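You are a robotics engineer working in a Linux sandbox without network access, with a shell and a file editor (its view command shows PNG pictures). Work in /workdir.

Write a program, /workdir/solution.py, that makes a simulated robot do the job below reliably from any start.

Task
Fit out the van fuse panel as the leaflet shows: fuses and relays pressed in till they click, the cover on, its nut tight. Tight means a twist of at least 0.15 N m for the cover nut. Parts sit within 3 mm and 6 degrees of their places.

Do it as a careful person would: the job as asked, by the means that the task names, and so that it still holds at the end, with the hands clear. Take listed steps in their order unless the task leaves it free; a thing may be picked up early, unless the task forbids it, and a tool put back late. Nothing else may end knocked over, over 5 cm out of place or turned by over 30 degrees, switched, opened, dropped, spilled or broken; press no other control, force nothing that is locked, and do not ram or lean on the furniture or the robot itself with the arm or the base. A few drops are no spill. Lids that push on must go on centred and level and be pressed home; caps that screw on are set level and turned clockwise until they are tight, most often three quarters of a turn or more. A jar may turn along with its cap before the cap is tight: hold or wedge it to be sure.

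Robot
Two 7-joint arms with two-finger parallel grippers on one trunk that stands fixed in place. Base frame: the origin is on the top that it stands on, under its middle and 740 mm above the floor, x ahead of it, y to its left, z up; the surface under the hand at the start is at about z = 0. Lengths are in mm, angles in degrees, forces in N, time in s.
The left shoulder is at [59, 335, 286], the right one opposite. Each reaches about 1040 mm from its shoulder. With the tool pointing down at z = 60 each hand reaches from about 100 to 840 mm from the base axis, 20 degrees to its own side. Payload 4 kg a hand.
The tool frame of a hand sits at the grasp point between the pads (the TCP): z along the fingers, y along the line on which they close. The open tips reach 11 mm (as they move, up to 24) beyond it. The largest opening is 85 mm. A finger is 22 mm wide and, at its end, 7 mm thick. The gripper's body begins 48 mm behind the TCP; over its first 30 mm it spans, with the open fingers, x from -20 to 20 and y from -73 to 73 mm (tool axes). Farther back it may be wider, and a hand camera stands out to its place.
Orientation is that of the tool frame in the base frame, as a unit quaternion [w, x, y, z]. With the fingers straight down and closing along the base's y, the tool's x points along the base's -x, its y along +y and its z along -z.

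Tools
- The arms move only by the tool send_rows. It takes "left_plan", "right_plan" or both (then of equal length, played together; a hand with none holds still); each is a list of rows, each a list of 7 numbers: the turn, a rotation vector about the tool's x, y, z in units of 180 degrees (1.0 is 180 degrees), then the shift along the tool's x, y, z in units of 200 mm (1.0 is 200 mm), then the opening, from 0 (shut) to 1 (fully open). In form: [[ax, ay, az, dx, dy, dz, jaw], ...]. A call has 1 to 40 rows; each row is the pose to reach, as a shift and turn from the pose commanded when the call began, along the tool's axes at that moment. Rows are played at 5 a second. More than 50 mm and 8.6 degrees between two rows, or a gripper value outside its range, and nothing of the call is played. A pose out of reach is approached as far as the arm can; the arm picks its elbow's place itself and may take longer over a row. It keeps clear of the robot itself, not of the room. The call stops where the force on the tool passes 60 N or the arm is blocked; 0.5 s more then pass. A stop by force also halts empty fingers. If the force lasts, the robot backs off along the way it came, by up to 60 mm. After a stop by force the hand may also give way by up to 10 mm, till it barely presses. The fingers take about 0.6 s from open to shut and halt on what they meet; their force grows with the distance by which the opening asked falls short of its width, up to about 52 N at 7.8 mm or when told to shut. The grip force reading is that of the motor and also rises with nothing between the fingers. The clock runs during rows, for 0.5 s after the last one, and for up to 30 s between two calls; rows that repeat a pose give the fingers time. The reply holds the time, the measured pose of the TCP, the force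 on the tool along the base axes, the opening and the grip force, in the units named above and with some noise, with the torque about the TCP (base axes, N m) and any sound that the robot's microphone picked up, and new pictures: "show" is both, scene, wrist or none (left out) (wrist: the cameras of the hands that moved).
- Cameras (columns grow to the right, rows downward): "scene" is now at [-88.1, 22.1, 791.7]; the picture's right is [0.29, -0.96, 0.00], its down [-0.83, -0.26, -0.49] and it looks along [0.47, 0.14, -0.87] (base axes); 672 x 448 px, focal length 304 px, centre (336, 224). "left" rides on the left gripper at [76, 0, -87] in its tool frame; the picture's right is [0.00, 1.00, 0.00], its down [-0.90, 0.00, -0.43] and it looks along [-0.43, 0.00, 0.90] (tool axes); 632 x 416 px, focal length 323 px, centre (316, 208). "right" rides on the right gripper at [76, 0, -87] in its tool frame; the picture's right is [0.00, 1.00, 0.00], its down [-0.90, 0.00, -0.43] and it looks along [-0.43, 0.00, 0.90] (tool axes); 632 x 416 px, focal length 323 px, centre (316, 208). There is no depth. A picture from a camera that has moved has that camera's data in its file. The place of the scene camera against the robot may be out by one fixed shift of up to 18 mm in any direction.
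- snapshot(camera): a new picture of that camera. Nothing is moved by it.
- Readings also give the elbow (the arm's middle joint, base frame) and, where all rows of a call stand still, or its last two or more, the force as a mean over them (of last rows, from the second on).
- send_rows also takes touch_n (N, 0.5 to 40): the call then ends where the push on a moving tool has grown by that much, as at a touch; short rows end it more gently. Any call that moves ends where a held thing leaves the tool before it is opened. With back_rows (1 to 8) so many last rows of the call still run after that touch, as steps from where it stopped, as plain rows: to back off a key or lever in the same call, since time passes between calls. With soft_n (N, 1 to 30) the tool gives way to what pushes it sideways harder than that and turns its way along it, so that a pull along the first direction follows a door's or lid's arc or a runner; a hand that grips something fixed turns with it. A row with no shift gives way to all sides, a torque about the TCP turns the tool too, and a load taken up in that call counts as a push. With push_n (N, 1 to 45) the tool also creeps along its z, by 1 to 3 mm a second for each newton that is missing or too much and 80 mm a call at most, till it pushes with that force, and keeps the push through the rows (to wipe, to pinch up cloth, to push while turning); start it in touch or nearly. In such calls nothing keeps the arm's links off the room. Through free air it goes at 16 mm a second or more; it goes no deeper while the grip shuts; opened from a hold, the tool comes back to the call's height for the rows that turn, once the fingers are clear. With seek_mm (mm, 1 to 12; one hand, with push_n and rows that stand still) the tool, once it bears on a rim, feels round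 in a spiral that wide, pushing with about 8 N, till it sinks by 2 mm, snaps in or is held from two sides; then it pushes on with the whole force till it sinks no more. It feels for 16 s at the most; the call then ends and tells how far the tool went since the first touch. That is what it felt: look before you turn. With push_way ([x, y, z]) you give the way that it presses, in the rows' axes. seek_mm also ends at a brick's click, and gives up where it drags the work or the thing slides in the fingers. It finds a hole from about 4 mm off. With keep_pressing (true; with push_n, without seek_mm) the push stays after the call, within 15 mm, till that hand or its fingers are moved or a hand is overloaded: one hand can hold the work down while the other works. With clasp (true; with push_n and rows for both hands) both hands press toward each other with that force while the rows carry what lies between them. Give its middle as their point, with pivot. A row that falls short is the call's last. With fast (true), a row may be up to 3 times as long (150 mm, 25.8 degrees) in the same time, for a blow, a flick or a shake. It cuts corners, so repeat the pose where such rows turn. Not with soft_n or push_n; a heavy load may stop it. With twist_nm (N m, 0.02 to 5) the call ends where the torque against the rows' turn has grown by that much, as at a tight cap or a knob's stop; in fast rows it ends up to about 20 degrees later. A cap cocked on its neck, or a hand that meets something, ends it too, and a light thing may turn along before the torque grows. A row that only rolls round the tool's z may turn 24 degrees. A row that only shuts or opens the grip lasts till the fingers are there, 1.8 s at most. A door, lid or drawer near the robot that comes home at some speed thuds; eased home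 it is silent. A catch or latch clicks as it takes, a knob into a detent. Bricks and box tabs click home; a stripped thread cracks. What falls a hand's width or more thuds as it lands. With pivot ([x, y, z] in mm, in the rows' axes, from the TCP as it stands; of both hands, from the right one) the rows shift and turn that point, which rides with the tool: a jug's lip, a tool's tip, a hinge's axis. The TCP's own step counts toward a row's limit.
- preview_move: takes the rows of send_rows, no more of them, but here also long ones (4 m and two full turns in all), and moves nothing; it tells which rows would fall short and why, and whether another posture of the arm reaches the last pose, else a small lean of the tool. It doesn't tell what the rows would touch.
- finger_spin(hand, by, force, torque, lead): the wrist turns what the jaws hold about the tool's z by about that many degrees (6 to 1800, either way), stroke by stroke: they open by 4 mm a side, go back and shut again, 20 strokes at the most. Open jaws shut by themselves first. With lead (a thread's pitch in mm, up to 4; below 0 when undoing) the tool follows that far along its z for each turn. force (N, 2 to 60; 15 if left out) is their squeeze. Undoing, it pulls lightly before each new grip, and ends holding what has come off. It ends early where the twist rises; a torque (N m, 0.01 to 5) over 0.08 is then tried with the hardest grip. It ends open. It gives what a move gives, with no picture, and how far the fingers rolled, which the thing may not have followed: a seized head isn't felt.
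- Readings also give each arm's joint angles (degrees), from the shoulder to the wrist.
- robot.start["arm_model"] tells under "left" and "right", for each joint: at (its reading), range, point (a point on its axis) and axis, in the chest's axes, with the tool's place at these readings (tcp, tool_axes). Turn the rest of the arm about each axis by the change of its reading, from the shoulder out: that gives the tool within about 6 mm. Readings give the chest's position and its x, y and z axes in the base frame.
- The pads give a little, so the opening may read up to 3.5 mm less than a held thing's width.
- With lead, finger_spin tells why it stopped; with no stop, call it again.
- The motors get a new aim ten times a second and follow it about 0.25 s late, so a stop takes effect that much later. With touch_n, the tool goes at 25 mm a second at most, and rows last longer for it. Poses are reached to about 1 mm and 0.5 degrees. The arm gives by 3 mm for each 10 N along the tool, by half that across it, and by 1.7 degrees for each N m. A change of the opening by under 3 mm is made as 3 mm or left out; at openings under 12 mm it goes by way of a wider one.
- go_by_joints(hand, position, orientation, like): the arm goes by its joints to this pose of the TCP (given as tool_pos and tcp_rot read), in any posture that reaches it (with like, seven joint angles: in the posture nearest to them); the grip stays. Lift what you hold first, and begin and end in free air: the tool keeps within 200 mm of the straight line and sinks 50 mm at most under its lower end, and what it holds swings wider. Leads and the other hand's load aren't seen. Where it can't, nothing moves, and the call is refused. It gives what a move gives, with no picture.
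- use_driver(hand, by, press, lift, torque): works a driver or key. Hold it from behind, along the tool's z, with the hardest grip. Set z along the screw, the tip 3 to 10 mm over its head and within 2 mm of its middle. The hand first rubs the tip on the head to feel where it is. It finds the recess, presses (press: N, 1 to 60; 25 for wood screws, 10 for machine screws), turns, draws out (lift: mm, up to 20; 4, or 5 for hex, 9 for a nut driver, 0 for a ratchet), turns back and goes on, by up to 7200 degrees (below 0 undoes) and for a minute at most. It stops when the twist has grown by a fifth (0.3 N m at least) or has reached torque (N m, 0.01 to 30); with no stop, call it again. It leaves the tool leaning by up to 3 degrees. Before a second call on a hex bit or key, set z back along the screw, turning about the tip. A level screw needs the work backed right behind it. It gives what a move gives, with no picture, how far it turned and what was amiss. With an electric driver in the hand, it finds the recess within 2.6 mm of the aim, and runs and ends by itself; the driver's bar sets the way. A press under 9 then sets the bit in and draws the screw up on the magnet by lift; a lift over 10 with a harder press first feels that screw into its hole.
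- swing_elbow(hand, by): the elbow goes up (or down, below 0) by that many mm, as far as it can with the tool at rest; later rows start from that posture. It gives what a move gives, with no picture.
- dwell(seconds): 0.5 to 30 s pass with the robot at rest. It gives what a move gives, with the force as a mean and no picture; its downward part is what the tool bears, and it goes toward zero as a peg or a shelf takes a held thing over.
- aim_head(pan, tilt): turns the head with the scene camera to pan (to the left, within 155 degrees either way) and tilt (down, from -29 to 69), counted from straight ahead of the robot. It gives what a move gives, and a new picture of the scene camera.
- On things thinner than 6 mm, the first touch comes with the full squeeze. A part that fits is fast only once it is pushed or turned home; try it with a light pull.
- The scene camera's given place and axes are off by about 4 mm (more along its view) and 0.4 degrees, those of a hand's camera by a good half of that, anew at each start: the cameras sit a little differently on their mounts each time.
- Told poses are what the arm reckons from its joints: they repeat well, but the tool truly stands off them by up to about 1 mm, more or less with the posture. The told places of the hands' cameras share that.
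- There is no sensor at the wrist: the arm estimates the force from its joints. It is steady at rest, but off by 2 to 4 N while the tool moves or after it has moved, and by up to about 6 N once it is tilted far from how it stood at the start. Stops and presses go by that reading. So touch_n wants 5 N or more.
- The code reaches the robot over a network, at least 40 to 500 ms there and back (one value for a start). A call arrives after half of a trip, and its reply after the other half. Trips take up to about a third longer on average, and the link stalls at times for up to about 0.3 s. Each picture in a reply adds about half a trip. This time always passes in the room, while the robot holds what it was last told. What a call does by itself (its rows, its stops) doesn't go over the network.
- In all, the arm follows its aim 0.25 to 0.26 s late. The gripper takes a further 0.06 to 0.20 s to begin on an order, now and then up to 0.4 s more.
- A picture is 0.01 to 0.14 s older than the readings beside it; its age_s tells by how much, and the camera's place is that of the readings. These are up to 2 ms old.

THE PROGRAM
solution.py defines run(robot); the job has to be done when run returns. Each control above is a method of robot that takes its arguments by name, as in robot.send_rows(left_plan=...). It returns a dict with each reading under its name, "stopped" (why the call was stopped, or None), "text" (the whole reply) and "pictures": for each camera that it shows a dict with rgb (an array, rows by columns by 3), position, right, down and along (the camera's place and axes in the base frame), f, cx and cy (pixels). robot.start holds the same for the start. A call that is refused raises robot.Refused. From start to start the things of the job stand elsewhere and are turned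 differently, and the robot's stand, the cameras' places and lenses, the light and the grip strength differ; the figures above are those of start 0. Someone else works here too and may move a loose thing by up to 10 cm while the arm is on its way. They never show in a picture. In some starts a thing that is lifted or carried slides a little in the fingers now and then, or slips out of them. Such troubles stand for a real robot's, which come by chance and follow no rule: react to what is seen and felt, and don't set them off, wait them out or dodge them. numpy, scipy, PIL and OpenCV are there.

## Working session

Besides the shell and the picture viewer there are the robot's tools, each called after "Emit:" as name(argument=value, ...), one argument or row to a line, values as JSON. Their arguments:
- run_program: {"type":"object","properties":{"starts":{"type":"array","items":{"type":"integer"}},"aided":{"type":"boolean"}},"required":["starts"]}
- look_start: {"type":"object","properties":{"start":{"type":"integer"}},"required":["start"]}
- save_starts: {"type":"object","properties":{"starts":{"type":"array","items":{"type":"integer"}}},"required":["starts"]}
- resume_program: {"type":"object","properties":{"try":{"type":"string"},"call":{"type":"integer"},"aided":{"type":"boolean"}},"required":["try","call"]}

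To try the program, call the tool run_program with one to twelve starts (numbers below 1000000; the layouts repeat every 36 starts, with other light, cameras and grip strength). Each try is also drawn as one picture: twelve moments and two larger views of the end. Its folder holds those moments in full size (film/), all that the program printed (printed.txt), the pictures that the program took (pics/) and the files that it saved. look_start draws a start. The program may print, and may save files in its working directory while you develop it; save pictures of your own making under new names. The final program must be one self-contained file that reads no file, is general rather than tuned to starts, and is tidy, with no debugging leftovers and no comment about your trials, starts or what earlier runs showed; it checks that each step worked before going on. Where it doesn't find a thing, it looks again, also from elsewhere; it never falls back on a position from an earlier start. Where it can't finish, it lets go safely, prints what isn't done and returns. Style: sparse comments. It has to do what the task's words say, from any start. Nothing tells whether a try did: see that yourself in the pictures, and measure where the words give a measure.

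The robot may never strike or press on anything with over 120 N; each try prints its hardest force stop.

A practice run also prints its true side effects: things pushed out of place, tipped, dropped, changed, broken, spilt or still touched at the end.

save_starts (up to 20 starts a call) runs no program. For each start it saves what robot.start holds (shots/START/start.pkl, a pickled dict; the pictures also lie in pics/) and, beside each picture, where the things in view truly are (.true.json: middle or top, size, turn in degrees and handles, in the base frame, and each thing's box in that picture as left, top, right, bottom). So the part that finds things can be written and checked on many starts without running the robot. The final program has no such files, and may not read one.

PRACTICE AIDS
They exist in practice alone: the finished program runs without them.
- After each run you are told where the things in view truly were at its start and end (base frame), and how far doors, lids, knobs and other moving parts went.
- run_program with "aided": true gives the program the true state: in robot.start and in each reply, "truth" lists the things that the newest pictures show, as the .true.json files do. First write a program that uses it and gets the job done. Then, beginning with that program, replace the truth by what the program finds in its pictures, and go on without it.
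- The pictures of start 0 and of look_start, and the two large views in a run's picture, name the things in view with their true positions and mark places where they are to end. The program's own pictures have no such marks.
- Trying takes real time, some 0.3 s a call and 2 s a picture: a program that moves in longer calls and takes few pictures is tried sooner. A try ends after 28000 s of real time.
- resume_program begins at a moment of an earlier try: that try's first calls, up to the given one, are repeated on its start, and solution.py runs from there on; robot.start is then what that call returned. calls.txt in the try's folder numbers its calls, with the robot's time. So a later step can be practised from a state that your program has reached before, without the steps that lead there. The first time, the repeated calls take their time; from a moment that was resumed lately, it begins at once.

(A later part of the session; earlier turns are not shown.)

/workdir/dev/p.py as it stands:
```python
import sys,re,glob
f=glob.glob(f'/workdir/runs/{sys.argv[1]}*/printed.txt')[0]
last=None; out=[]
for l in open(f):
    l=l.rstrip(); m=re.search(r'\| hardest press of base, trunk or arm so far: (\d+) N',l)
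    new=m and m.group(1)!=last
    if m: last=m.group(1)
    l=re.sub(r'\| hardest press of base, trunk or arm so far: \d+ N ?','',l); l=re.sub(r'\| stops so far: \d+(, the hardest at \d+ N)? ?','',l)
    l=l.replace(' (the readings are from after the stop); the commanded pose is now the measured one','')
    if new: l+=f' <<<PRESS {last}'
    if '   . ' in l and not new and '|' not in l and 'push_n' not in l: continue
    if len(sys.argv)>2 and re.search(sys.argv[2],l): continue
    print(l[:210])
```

```bash
cd /workdir; python3 dev/p.py 021_start22 'park|panel_in|width|look_at|hand_over|done' | cut -c1-200
```

```text
[1 2s]    . send_rows left {} p [540.6 -42.6 387. ] F [ 0.5 -2.4 -0.3] w 85.1 | left hand out of reach, approached as far as the arm can: row 5 (row 5: joint 6 at its end (1 is at the shoulder); short
[14 34s]    . go_by_joints right {} p [ 361.6 -293.   205.4] F [1.  1.  0.4] w 85.1 | the right wrist leant on something, up to 22 N | stopped (right hand): the arm was blocked; the commanded pose is 
[15 36s]    . go_by_joints right {} p [ 263.4 -251.8  124.5] F [ 1.8  1.  -1.2] w 85.1 | the right wrist leant on something, up to 11 N 
[18 41s] survey cpu 13.285895008 panel [ 194.49 -250.15   -0.72] -90.02649266914224
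[18 41s]    fix [-1.11  5.01 -5.07] [ 0.21 -0.26  0.57]
[18 41s]    fix [ 0.46 -2.26 -1.06] [-0.36  0.06 -0.06]
[18 41s]    fix [-0.01 -0.18 -2.1 ] [-0.11 -0.16 -0.22]
[18 41s]        panel [ 194.49 -250.15   -0.72] up [-0. -0.  1.] sharp 0.32 fit 0.84 no truth
[18 41s]        leaflet [ 575.63 -320.35    0.  ] up [0. 0. 1.] sharp 0.39 fit 0.78 d [ 3.63 -1.35  0.  ] yaw -0.7
[18 41s]        fuse holder [159.25  99.02   0.  ] up [0. 0. 1.] sharp 0.42 fit 0.52 no truth
[18 41s]        relay holder [ 159.68 -508.37    0.  ] up [0. 0. 1.] sharp 0.72 fit 0.69 no truth
[18 41s]        cover [  61.03 -700.69    0.  ] up [0. 0. 1.] sharp 0.39 fit 0.71 d [-295.97 -368.69    0.  ] yaw 52.8
[18 41s]        blue fuse [229.69 -31.53   4.45] up [1. 0. 0.] sharp 0.58 fit 0.98 d [ 0.2  -1.02  0.  ] yaw -0.6
[18 41s]        nut [238.53  59.89   7.  ] up [0. 0. 1.] sharp 0.41 fit 0.60 d [ 0.53 -0.11  0.  ] yaw -23.1
[18 41s]        relay [ -17.48 -446.82   14.  ] up [1. 0. 0.] sharp 0.39 fit 0.60 d [0.02 1.08 0.  ] yaw 2.8
[18 41s]        yellow fuse [303.12 120.06   4.45] up [1. 0. 0.] sharp 0.39 fit 0.60 d [-2.16 -1.19  0.  ] yaw -2.0
[18 41s]        green fuse [324.29  57.47   4.45] up [1. 0. 0.] sharp 0.39 fit 0.60 d [-2.21 -1.71  0.  ] yaw 0.3
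[18 41s]        orange fuse [ 354.32 -135.2     4.45] up [1. 0. 0.] sharp 0.38 fit 0.60 d [-1.47  0.48  0.  ] yaw -1.1
[18 41s]        red fuse [285.37 280.9    4.45] up [1. 0. 0.] sharp 0.38 fit 0.60 d [-2.08 -3.36  0.  ] yaw -1.2
[18 41s]        yellow fuse [132.82 -62.07  23.35] up [0. 0. 1.] sharp 0.36 fit 0.69 d [ 1.82 -3.07  0.  ] yaw 7.7
[18 41s] === FIT yellow fuse -72
[21 58s] STUDY yellow fuse [132.82 -62.07  23.35]
[31 77s]        yellow fuse [131.59 -59.75  21.78] up [ 0.13 -0.02  0.99] sharp 1.69 fit 0.69 studied True d [ 0.59 -0.75 -1.57] yaw -2.6
[31 77s]        yellow fuse [303.12 120.06   4.45] up [1. 0. 0.] sharp 0.39 fit 0.60 studied False d [-2.16 -1.19  0.  ] yaw -2.0
[35 83s] grasp yellow fuse left cost 8 tilt 7 open 23 sharp 1.69 fit 0.69 up [ 0.1 -0.   1. ] [131.59 -59.75  21.78] d [ 0.59 -0.75 -1.57] yaw -2.6
[39 94s] insert left
[41 96s] gauge left score 0.74 w 8.7 | vs truth d [ 0.32  0.24 -0.85] yaw -0.0
[43 100s]    . send_rows left {'touch_n': 7} p [ 195.8 -178.1   64.3] F [ 0.9 -2.7 -2. ] w 8.7 | stopped in row 10 (left hand): touch
[44 103s]    . send_rows left {'push_n': 33} p [ 195.8 -178.2   58.4] F [-2.   9.8 31.8] w 8.7 | heard: snap 
[48 110s] === FIT green fuse -48
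[51 118s] grasp green fuse right cost 28 tilt 0 open 48 sharp 1.58 fit 0.95 up [1. 0. 0.] [326.69  58.71   4.45] d [ 0.18 -0.46  0.  ] yaw -0.2
[57 131s] gauge right score 0.72 w 33.6 | vs truth d [ -0.25  -1.5  145.33] yaw -0.7
[63 144s] insert left
[65 154s]    . go_by_joints left {} p [376.1  43.4 142.5] F [-1.4 -1.   0.3] w 0.0 | heard: thud | stopped (left hand): the held thing left the tool; the commanded pose is now the measured one
the left arm didn't get through: stopped (left hand): the held thing left the tool; the commanded pose is now the measured one; trying again
[66 156s] LOSE left
[69 158s]        panel [ 194.49 -250.15   -0.72] up [-0. -0.  1.] sharp 0.32 fit 0.84 no truth
[69 158s]        leaflet [ 575.63 -320.35    0.  ] up [0. 0. 1.] sharp 0.39 fit 0.78 d [ 3.63 -1.35  0.  ] yaw -0.7
[69 158s]        fuse holder [159.19  97.95   0.  ] up [0. 0. 1.] sharp 0.42 fit 0.52 d [-0.81 -2.05  0.  ] yaw 0.1
[69 158s]        relay holder [ 159.68 -508.37    0.  ] up [0. 0. 1.] sharp 0.72 fit 0.69 no truth
[69 158s]        cover [ 354.56 -330.18    0.  ] up [0. 0. 1.] sharp 0.36 fit 0.77 d [-2.44  1.82  0.  ] yaw 0.5
[69 158s]        orange fuse [ 356.19 -136.      4.45] up [1. 0. 0.] sharp 1.03 fit 0.92 d [ 0.4  -0.32  0.  ] yaw 0.3
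[69 158s]        blue fuse [229.7  -31.26   4.45] up [1. 0. 0.] sharp 1.06 fit 0.98 d [ 0.21 -0.75  0.  ] yaw 0.2
[69 158s]        nut [238.15  60.69   7.  ] up [0. 0. 1.] sharp 1.57 fit 0.83 d [0.15 0.69 0.  ] yaw 55.8
[69 158s]        yellow fuse [304.96 120.77   4.45] up [1. 0. 0.] sharp 1.40 fit 0.98 d [-0.32 -0.48  0.  ] yaw 0.3
[69 158s]        relay [ -17.59 -446.71   14.  ] up [1. 0. 0.] sharp 0.39 fit 0.60 d [-0.09  1.19  0.  ] yaw 2.2
[69 158s]        red fuse [285.37 280.9    4.45] up [1. 0. 0.] sharp 0.38 fit 0.60 d [-2.08 -3.36  0.  ] yaw -1.2
[69 158s] STUDY green fuse [408.88 165.78  20.  ]
[75 171s]        green fuse [427.13 169.8   14.04] up [-0.02  1.   -0.01] sharp 1.71 fit 0.78 studied True d [-9.2  -0.55  9.59] yaw -90.2
the right arm didn't get through: None; trying again
[79 186s]    . go_by_joints right {} p [ 566.3 -347.   417.7] F [-2.   1.9 -3. ] w 47.6 | stopped (right hand): the arm was blocked (hand on something outside); the commanded pose is now the measured 
the right arm didn't get through: stopped (right hand): the arm was blocked (hand on something outside); the commanded pose is now the measured one; trying again
[80 190s]    . go_by_joints right {} p [ 601.1 -334.2  437.5] F [2.5 6.6 3.9] w 47.9 | stopped (right hand): the arm was blocked (hand on something outside); the commanded pose is now the measured one
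the right arm didn't get through: stopped (right hand): the arm was blocked (hand on something outside); the commanded pose is now the measured one; trying again
[82 194s] grasp green fuse left cost 95 tilt 15 open 23 sharp 1.71 fit 0.78 up [-0.  1. -0.] [427.13 169.8   14.04] d [-9.2  -0.55  9.59] yaw -90.2
[88 209s] gauge left score 0.74 w 8.7 | vs truth d [-2.04 -3.05 -0.36] yaw 0.7
[89 211s]    . go_by_joints right {} p [ 626.1 -289.9  434.8] F [-2.   5.5  2. ] w 47.6 | stopped (right hand): the arm was blocked (hand on something outside); the commanded pose is now the measured 
the right arm didn't get through: stopped (right hand): the arm was blocked (hand on something outside); the commanded pose is now the measured one; trying again
[92 215s]    . go_by_joints right {} p [ 631.1 -282.2  434.1] F [-0.3  3.4 -0.5] w 47.6 | stopped (right hand): the arm was blocked (hand on something outside); the commanded pose is now the measured 
[92 215s] gauge left score 0.72 SLID [ 3.52 -0.   -4.58] [-0.   -2.18  0.  ] w 8.7 | vs truth d [-0.25  0.23  3.47] yaw 0.7
[93 219s]    . go_by_joints right {} p [ 634.6 -177.   415.3] F [-0.6  9.5  1.4] w 48.7 | stopped (right hand): the arm was blocked (hand on something outside); the commanded pose is now the measured 
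the right arm didn't get through: stopped (right hand): the arm was blocked (hand on something outside); the commanded pose is now the measured one; trying again
[98 228s] gauge left score 0.78 SLID [-2.41 -0.    3.79] [-0.    2.56  0.  ] w 8.7 | vs truth d [-1.76 -2.43  0.35] yaw 0.4
[104 243s] insert right
[106 248s] gauge right score 0.70 w 28.8 | vs truth d [-0.56 -0.3   1.46] yaw 0.2
[108 252s]    . send_rows right {'touch_n': 7} p [ 194.6 -198.8   72.9] F [1.1 2.5 0. ] w 28.8 | stopped in row 10 (right hand): touch
[109 255s]    . send_rows right {'push_n': 33} p [ 194.9 -198.1   67.7] F [ 0.   1.2 31.7] w 28.8 | heard: snap 
[113 262s] === FIT yellow fuse -24
[115 265s] grasp yellow fuse right cost 29 tilt 0 open 48 sharp 1.59 fit 0.97 up [1. 0. 0.] [304.62 121.2    4.45] d [-0.66 -0.05  0.  ] yaw 0.1
[121 278s] gauge right score 0.73 w 33.6 | vs truth d [  0.29   0.02 145.7 ] yaw 0.1
[127 289s] insert left
[132 300s] gauge left score 0.28 SLID [ 5.95  0.   -4.48] [ 0.   -4.09  0.  ] w 28.8 | vs truth d [-0.05  7.48  7.92] yaw -0.2
[134 305s]    . send_rows left {'touch_n': 7} p [ 194.6 -233.1   82.4] F [ 0.2 -1.2  1.2] w 28.8 | stopped in row 4 (left hand): touch
[135 307s]    . send_rows left {'push_n': 15} p [ 194.7 -233.3   82.3] F [-0.2  3.1 14.4] w 28.8 
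[136 313s]    . send_rows left {'push_n': 15, 'seek_mm': 4.0} p [ 194.  -228.1   74. ] F [-0.2 -1.4  1. ] w 28.8 | the left tool went since the first touch: [-0.6, 5.1, -8.2] | stopped in row 5 (left 
the yellow fuse didn't go home; trying again
[137 316s] insert left
[140 327s] gauge left score 0.55 SLID [ 0.54  0.   -0.42] [-0.    1.66 -0.  ] w 28.8 | vs truth d [ 0.1  -5.93  9.14] yaw -0.0
[142 332s]    . send_rows left {'touch_n': 7} p [ 195.  -219.    82.1] F [-1.8 -1.7  2.7] w 28.8 | stopped in row 4 (left hand): touch
[143 334s]    . send_rows left {'push_n': 15} p [ 195.  -219.3   82.1] F [-1.7  1.9 14.9] w 28.8 
[144 341s]    . send_rows left {'push_n': 15, 'seek_mm': 5.5} p [ 194.2 -220.4   74.9] F [ 0.7 -1.5  2.2] w 28.8 | the left tool went since the first touch: [-1.0, -1.3, -7.0] | stopped in row 5 (left
the yellow fuse didn't go home; trying again
[145 344s] insert left
[149 348s] gauge left score 0.46 SLID [-1.51  0.    2.58] [-0.   4.7  0. ] w 28.8 | vs truth d [ 0.12 -5.13  6.55] yaw -0.2
[151 353s]    . send_rows left {'touch_n': 7} p [ 194.9 -223.1   81.9] F [ 0.  -2.   2.6] w 28.8 | stopped in row 5 (left hand): touch
[152 356s]    . send_rows left {'push_n': 15} p [ 195.1 -224.5   74.4] F [ 0.4 -0.1 14.1] w 28.8 
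[153 372s]    . send_rows left {'push_n': 15, 'seek_mm': 7.0} p [ 194.5 -224.2   72. ] F [ -2.9 -10.5   7.5] w 28.8 | the left tool went since the first touch: [-0.7, 0.3, -2.4] 
[154 375s]    . send_rows left {'push_n': 33} p [ 195.2 -225.7   67.5] F [-2.5 -4.  33.1] w 28.8 | heard: snap 
[158 381s] === FIT orange fuse 24
[162 391s] grasp orange fuse right cost 29 tilt 0 open 48 sharp 1.59 fit 0.99 up [1. 0. 0.] [ 356.33 -136.12    4.45] d [ 0.54 -0.44  0.  ] yaw 0.2
[168 406s] gauge right score 0.71 w 33.6 | vs truth d [-0.05  3.12 -0.11] yaw -0.0
[174 420s] insert left
[178 432s] gauge left score 0.57 SLID [0.84 0.   1.51] [ 0.   -0.59  0.  ] w 28.8 | vs truth d [ 0.   -0.97 -0.99] yaw 0.2
[180 438s]    . send_rows left {'touch_n': 7} p [ 195.3 -273.5   74.8] F [-1.2 -2.1  1.3] w 28.8 | stopped in row 11 (left hand): touch
[181 440s]    . send_rows left {'push_n': 33} p [ 195.1 -276.    68.7] F [-2.2  8.1 33.5] w 28.8 
[184 445s] PRESS
[186 449s]    . send_rows left {'touch_n': 8} p [ 195.2 -274.8   77.8] F [-1.4 -0.6  2.3] w 0.0 | stopped in row 10 (left hand): touch
[187 452s]    . send_rows left {'push_n': 45} p [ 195.4 -277.5   74.8] F [-3.3 12.3 45.6] w 0.0 | heard: snap 
[189 456s] === FIT red fuse 48
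[194 469s] grasp red fuse right cost 29 tilt 0 open 48 sharp 1.59 fit 0.91 up [1. 0. 0.] [286.98 284.58   4.45] d [-0.47  0.31  0.  ] yaw 0.4
[200 483s] gauge right score 0.80 w 33.6 | vs truth d [ -0.46   0.41 145.53] yaw 5.1
[206 496s] insert left
[212 508s] gauge left score 0.72 w 28.8 | vs truth d [-0.21 -0.16 -0.78] yaw 0.1
[214 512s]    . send_rows left {'touch_n': 7} p [ 194.8 -297.9   74.1] F [ 0.5 -1.7  1.2] w 28.8 | stopped in row 10 (left hand): touch
[215 515s]    . send_rows left {'push_n': 33} p [ 195.3 -299.4   64.9] F [-2.7 10.5 32.3] w 28.8 | heard: snap 
[219 522s] === FIT blue fuse 72
[224 532s] grasp blue fuse right cost 98 tilt 0 open 35 sharp 1.57 fit 0.88 up [1. 0. 0.] [229.71 -30.74   4.45] d [ 0.22 -0.23  0.  ] yaw -0.1
[230 545s] gauge right score 0.79 w 28.8 | vs truth d [ -0.18  -0.46 145.92] yaw -0.2
[236 559s] insert left
[240 572s]    . go_by_joints left {} p [ 228.5 -290.4  137.4] F [-2.4 -1.8  0.9] w 0.0 | stopped (left hand): the held thing left the tool; the commanded pose is now the measured one
the left arm didn't get through: stopped (left hand): the held thing left the tool; the commanded pose is now the measured one; trying again
[241 575s] LOSE left
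[244 576s]        panel [ 194.49 -250.15   -0.72] up [-0. -0.  1.] sharp 0.32 fit 0.84 no truth
[244 576s]        leaflet [ 575.63 -320.35    0.  ] up [0. 0. 1.] sharp 0.39 fit 0.78 d [ 3.63 -1.35  0.  ] yaw -0.7
[244 576s]        fuse holder [159.19  97.69   0.  ] up [0. 0. 1.] sharp 0.42 fit 0.52 d [-0.81 -2.31  0.  ] yaw 0.0
[244 576s]        relay holder [ 160.44 -508.91    0.  ] up [0. 0. 1.] sharp 0.72 fit 0.69 d [0.44 1.09 0.  ] yaw -0.1
[244 576s]        cover [ 354.56 -330.18    0.  ] up [0. 0. 1.] sharp 0.36 fit 0.77 d [-2.44  1.82  0.  ] yaw 0.5
[244 576s]        blue fuse [ 288.71 -316.4     4.45] up [1. 0. 0.] sharp 1.48 fit 0.93 d [ 0.05 -0.51  0.  ] yaw -2.4
[244 576s]        nut [237.79  60.34   7.  ] up [0. 0. 1.] sharp 1.65 fit 0.93 d [-0.21  0.34  0.  ] yaw -64.7
[244 576s]        relay [ -17.59 -446.71   14.  ] up [1. 0. 0.] sharp 0.39 fit 0.60 d [-0.09  1.19  0.  ] yaw 2.2
[246 581s] grasp blue fuse left cost 75 tilt 0 open 43 sharp 1.61 fit 0.91 up [1. 0. 0.] [ 288.81 -316.85    4.45] d [ 0.15 -0.97  0.  ] yaw -1.8
[252 594s] gauge left score 0.76 w 28.8 | vs truth d [  0.9    0.23 145.69] yaw 0.0
[258 611s] insert right
the blue fuse isn't seen in the hand; trying again
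[261 617s] insert right
the blue fuse isn't seen in the hand; trying again
[263 621s] insert right
the blue fuse isn't seen in the hand; trying again
[266 628s] PUT_DOWN right
[279 663s] grasp blue fuse right cost 35 tilt 0 open 48 sharp 1.59 fit 0.94 up [1. 0. 0.] [342.79 -90.3    4.45] d [-0.62 -0.1   0.  ] yaw 1.0
[286 676s] gauge right score 0.72 w 33.6 | vs truth d [ 0.24  3.44 -1.12] yaw -0.3
[292 690s] insert left
[298 705s] gauge left score 0.69 w 28.8 | vs truth d [-0.41 -0.24 -0.18] yaw 0.0
[300 710s]    . send_rows left {'touch_n': 7} p [ 195.1 -321.9   71.8] F [-1.2 -3.   2.1] w 28.8 | stopped in row 10 (left hand): touch
[301 712s]    . send_rows left {'push_n': 33} p [ 195.2 -323.2   65.2] F [-4.9 11.4 32.8] w 28.8 | heard: snap 
[305 719s] === FIT relay -112
[309 727s] grasp relay right cost 71 tilt 30 open 50 sharp 1.59 fit 0.96 up [1. 0. 0.] [ -18.   -447.55   14.  ] d [-0.5   0.35  0.  ] yaw 0.1
[318 746s] gauge right score 0.76 w 36.1 | vs truth d [ 0.18  2.75 -0.42] yaw 0.4
[324 760s] insert left
[329 769s] gauge left score 0.77 w 28.0 | vs truth d [-0.89 -0.64  0.74] yaw -0.0
[331 773s]    . send_rows left {'touch_n': 7} p [ 194.7 -138.9   76.9] F [-0.2 -2.4  1.1] w 28.0 | stopped in row 8 (left hand): touch
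[332 775s]    . send_rows left {'push_n': 15} p [ 194.9 -139.    74.9] F [-1.2  1.3 13.3] w 28.0 
[333 792s]    . send_rows left {'push_n': 15, 'seek_mm': 4.0} p [ 194.1 -138.7   73.3] F [-0.4 -0.8 11.1] w 28.0 | the left tool went since the first touch: [-0.6, 0.1, -1.6] 
[334 795s]    . send_rows left {'push_n': 33} p [ 194.4 -138.8   72.8] F [-2.4  5.4 33.2] w 28.0 
[337 799s] PRESS
[339 803s]    . send_rows left {'touch_n': 8} p [ 194.6 -138.7   83.3] F [-0.4 -0.8  1.9] w 0.0 | stopped in row 9 (left hand): touch
[340 806s]    . send_rows left {'push_n': 45} p [ 195.5 -139.2   78.8] F [-5.4 11.6 44.8] w 0.0 | heard: snap 
[342 810s] === FIT relay 112
[347 819s] STUDY relay [ 239.7  -187.67   20.  ]
[353 834s] STUDY relay [ 240.15 -293.01   20.  ]
[359 856s] STUDY relay [ 247.42 -320.49   25.  ]
[366 870s] STUDY relay [201.88 -91.12  20.  ]
[375 890s] STUDY relay [ 134.51 -233.79   25.  ]
[383 907s] STUDY relay [ 120.66 -128.53   20.  ]
[389 925s] STUDY relay [  86.27 -395.22   25.  ]
[400 963s] STUDY relay [  60.91 -578.83   25.  ]
[406 982s] REFUSED go_by_joints was refused: it found no way there; nothing moved {'position': array([  86.6, -530.6,  108.5]), 'like': array([ 92.7,  70.5,  22.6,  29.9, -26.7,  52.1, 100.6])} [array
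[407 984s] REFUSED go_by_joints was refused: it found no way there; nothing moved {'position': array([  86.6, -530.6,  108.5]), 'like': array([ 92.7,  70.5,  22.6,  29.9, -26.7,  52.1, 100.6])} [array
[408 986s] REFUSED go_by_joints was refused: it found no way there; nothing moved {'position': array([  86.6, -530.6,  108.5]), 'like': array([ 92.7,  70.5,  22.6,  29.9, -26.7,  52.1, 100.6])} [array
[408 986s]        relay [  58.44 -582.46   13.99] up [-1.   -0.01 -0.  ] sharp 1.61 fit 0.88 studied True d [-0.32 -0.44 -0.01] yaw 0.2
[410 989s] grasp relay right cost 51 tilt 30 open 50 sharp 1.61 fit 0.88 up [-1. -0. -0.] [  58.44 -582.46   13.99] d [-0.32 -0.44 -0.01] yaw 0.2
[417 1011s]    . go_by_joints right {} p [ 382.2 -156.4  202.2] F [ 0.2  1.8 -0.5] w 36.1 | the right wrist leant on something, up to 43 N | stopped (right hand): the arm was blocked; the commanded po
the right arm didn't get through: stopped (right hand): the arm was blocked; the commanded pose is now the measured one; trying again
[418 1015s]    . go_by_joints right {} p [433.2 -68.  112.1] F [-0.8 -0.1  1.2] w 36.1 | the right wrist leant on something, up to 7 N 
[423 1024s] gauge right score 0.76 SLID [-0.19  0.    0.41] [-0.   -0.56  0.  ] w 36.1 | vs truth d [-0.21  3.29 -1.08] yaw 0.4
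[429 1041s] insert left
[434 1055s] gauge left score 0.39 SLID [1.58 0.   1.37] [-0.   -0.09  0.  ] w 28.0 | vs truth d [-0.58 -0.76 -0.23] yaw -0.2
[436 1062s]    . send_rows left {'touch_n': 7} p [ 195.1 -356.8   77.5] F [-0.2 -2.   1.7] w 28.0 | stopped in row 10 (left hand): touch
[437 1064s]    . send_rows left {'push_n': 15} p [ 195.3 -356.8   76.4] F [-0.6  3.3 14.4] w 28.0 
[438 1073s]    . send_rows left {'push_n': 15, 'seek_mm': 4.0} p [ 193.5 -354.    74. ] F [-1.6 -2.6  1.5] w 28.0 | the left tool went since the first touch: [-1.6, 2.7, -2.4] | stopped in row 5 (left
[439 1075s]    . send_rows left {'push_n': 33} p [ 193.9 -356.2   71.8] F [-3.6 11.  32.6] w 28.0 
[442 1080s] PRESS
[444 1084s]    . send_rows left {'touch_n': 8} p [ 193.5 -365.5   85.4] F [-2.1 -0.6  0.3] w 0.0 | stopped in row 10 (left hand): touch
[445 1087s]    . send_rows left {'push_n': 45} p [ 194.5 -367.9   84.2] F [-5.6 19.4 45.7] w 0.0 
[448 1092s]    . send_rows left {'touch_n': 8} p [ 193.1 -363.9   84.4] F [-1.6 -2.1  0. ] w 0.0 | stopped in row 5 (left hand): touch
[449 1094s]    . send_rows left {'push_n': 45} p [ 193.4 -366.1   83.4] F [-6.1 18.9 44.7] w 0.0 
[452 1099s]    . send_rows left {'touch_n': 8} p [ 193.  -361.9   83.1] F [-1.7 -2.4 -0.4] w 0.0 | stopped in row 5 (left hand): touch
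[453 1102s]    . send_rows left {'push_n': 45} p [ 193.2 -363.8   82.4] F [-7.  19.4 45. ] w 0.0 
[455 1105s]    . send_rows left {} p [ 193.1 -361.5   82.3] F [-1.1 -6.3  5.1] w 0.0 | heard: snap 
[456 1107s] === FIT cover 0
[458 1109s] STUDY cover [ 362.57 -378.7     0.  ]
[466 1128s] grasp cover right cost 22 tilt 30 open 70 sharp 1.08 fit 0.91 up [0. 0. 1.] [ 357.88 -332.68    0.  ] d [ 0.88 -0.68  0.  ] yaw -0.9
[470 1137s] insert right
[477 1151s]    . send_rows right {'touch_n': 7} p [ 194.1 -244.2   74.7] F [-0.1  4.1 -0.3] w 56.8 | stopped in row 12 (right hand): touch
[478 1154s]    . send_rows right {'push_n': 8} p [ 194.7 -244.    67.1] F [1.6 3.5 8.9] w 56.3 
[482 1160s] === FIT nut 0
[484 1164s] grasp nut right cost 12 tilt 15 open 38 sharp 1.58 fit 0.88 up [0. 0. 1.] [238.43  59.72   7.  ] d [ 0.43 -0.28  0.  ] yaw -83.1
[488 1174s] insert right
[489 1177s]    . go_by_joints right {} p [217.8 -29.4 108.4] F [0.3 2.  0. ] w 0.0 | stopped (right hand): the held thing left the tool; the commanded pose is now the measured one
the right arm didn't get through: stopped (right hand): the held thing left the tool; the commanded pose is now the measured one; trying again
[490 1179s] LOSE right
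[493 1181s]        panel [ 194.49 -250.15   -0.72] up [-0. -0.  1.] sharp 0.32 fit 0.84 no truth
[493 1181s]        leaflet [ 575.63 -320.35    0.  ] up [0. 0. 1.] sharp 0.39 fit 0.78 no truth
[493 1181s]        fuse holder [159.19  98.98   0.  ] up [0. 0. 1.] sharp 0.42 fit 0.52 d [-0.81 -1.02  0.  ] yaw 0.0
[493 1181s]        relay holder [ 161.78 -504.9     0.  ] up [0. 0. 1.] sharp 0.72 fit 0.69 no truth
[493 1181s]        nut [178.56 -46.33   7.  ] up [0. 0. 1.] sharp 1.05 fit 0.71 d [0.56 0.67 0.  ] yaw -56.2
[493 1181s]        relay [155.69  13.77  14.  ] up [1. 0. 0.] sharp 0.33 fit 0.35 d [-39.31 151.77 -28.5 ] yaw -90.0
[495 1190s] grasp nut right cost 34 tilt 30 open 39 sharp 1.06 fit 0.77 up [0. 0. 1.] [177.9  -46.85   7.  ] d [-0.1   0.15  0.  ] yaw -36.2
[499 1199s] insert right
[501 1202s] gauge right score 0.71 w 24.4 | vs truth d [ 1.11  0.25 -0.49] yaw 89.9
[503 1207s]    . send_rows right {'touch_n': 7} p [ 201.8 -246.7  108.5] F [ 0.5  2.7 -0.5] w 24.4 | stopped in row 7 (right hand): touch
[504 1209s]    . send_rows right {'push_n': 7} p [ 202.2 -246.2   99.9] F [1.1 1.8 0.2] w 24.4 
[508 1215s] tighten
[516 1240s]    . finger_spin left {} p [ 194.5 -248.8   97.3] F [-1.5 -2.1  0.6] w 22.7 | fingers rolled: 150.0 | strokes: 2
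the nut isn't tight on the cover; trying again
[519 1245s] tighten
[528 1268s]    . finger_spin left {} p [ 195.3 -248.8   96.6] F [-0.9 -2.   0.3] w 24.4 | fingers rolled: 150.0 | strokes: 2
[530 1283s]    . finger_spin left {} p [ 193.9 -248.5   97.1] F [-1.2 -2.3  1.6] w 22.7 | fingers rolled: 150.0 | strokes: 2
the nut isn't tight on the cover; trying again
[533 1288s] tighten
[541 1313s]    . finger_spin left {} p [ 194.8 -249.3   96.6] F [-0.5 -2.   0.2] w 24.4 | fingers rolled: 150.0 | strokes: 2
[543 1328s]    . finger_spin left {} p [ 194.5 -249.2   96.8] F [-1.9 -1.9  1. ] w 24.4 | fingers rolled: 150.0 | strokes: 2
[545 1342s]    . finger_spin left {} p [ 194.6 -249.1   97.2] F [-1.4 -3.   2. ] w 22.7 | fingers rolled: 150.0 | strokes: 2
the nut isn't tight on the cover; trying again
[548 1347s] tighten
[556 1376s]    . finger_spin left {} p [ 194.8 -250.2   97.2] F [-2.4 -2.7  0.1] w 24.4 | fingers rolled: 150.0 | strokes: 2
[558 1390s]    . finger_spin left {} p [ 194.4 -249.6   97. ] F [-0.9 -2.6  0.8] w 24.4 | fingers rolled: 150.0 | strokes: 2
[560 1405s]    . finger_spin left {} p [ 194.1 -250.7   97.1] F [-0.7 -3.3 -0.5] w 22.7 | fingers rolled: 150.0 | strokes: 2
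the nut isn't tight on the cover; trying again
the nut couldn't be tightened
```

```bash
cd /workdir; ls; ls dev dev/src dev/exp; wc -l dev/src/*
```

```text
dev
pics
runs
shots
solution.py
start0
view
dev:
c1.py
c10.py
c11.py
c12.py
c13.py
c14.py
c15.py
c16.py
c17.py
c18.py
c19.py
c2.py
c20.py
c3.py
c4.py
c5.py
c6.py
c7.py
c8.py
c9.py
data.py
dl.py
exp
fix3.pkl
fix3b.pkl
m1.py
m2.py
m3.py
m4.py
mk.sh
mock.py
mont.py
p.py
rect.py
show.py
src
src_v1
x1.py
x2.py
x3.py
x4.py
x5.py
x6.py
xlib.py

dev/exp:
common.py
d1.py
d2.py
e1.py
e2.py
e3.py
e4.py
e5.py
e6.py
e7.py
spin.py

dev/src:
10_base.py
20_see.py
30_models.py
40_room.py
50_drive.py
60_scene.py
70_reach.py
80_job.py
  166 dev/src/10_base.py
  340 dev/src/20_see.py
  151 dev/src/30_models.py
  187 dev/src/40_room.py
  119 dev/src/50_drive.py
  290 dev/src/60_scene.py
  206 dev/src/70_reach.py
  435 dev/src/80_job.py
 1894 total
```

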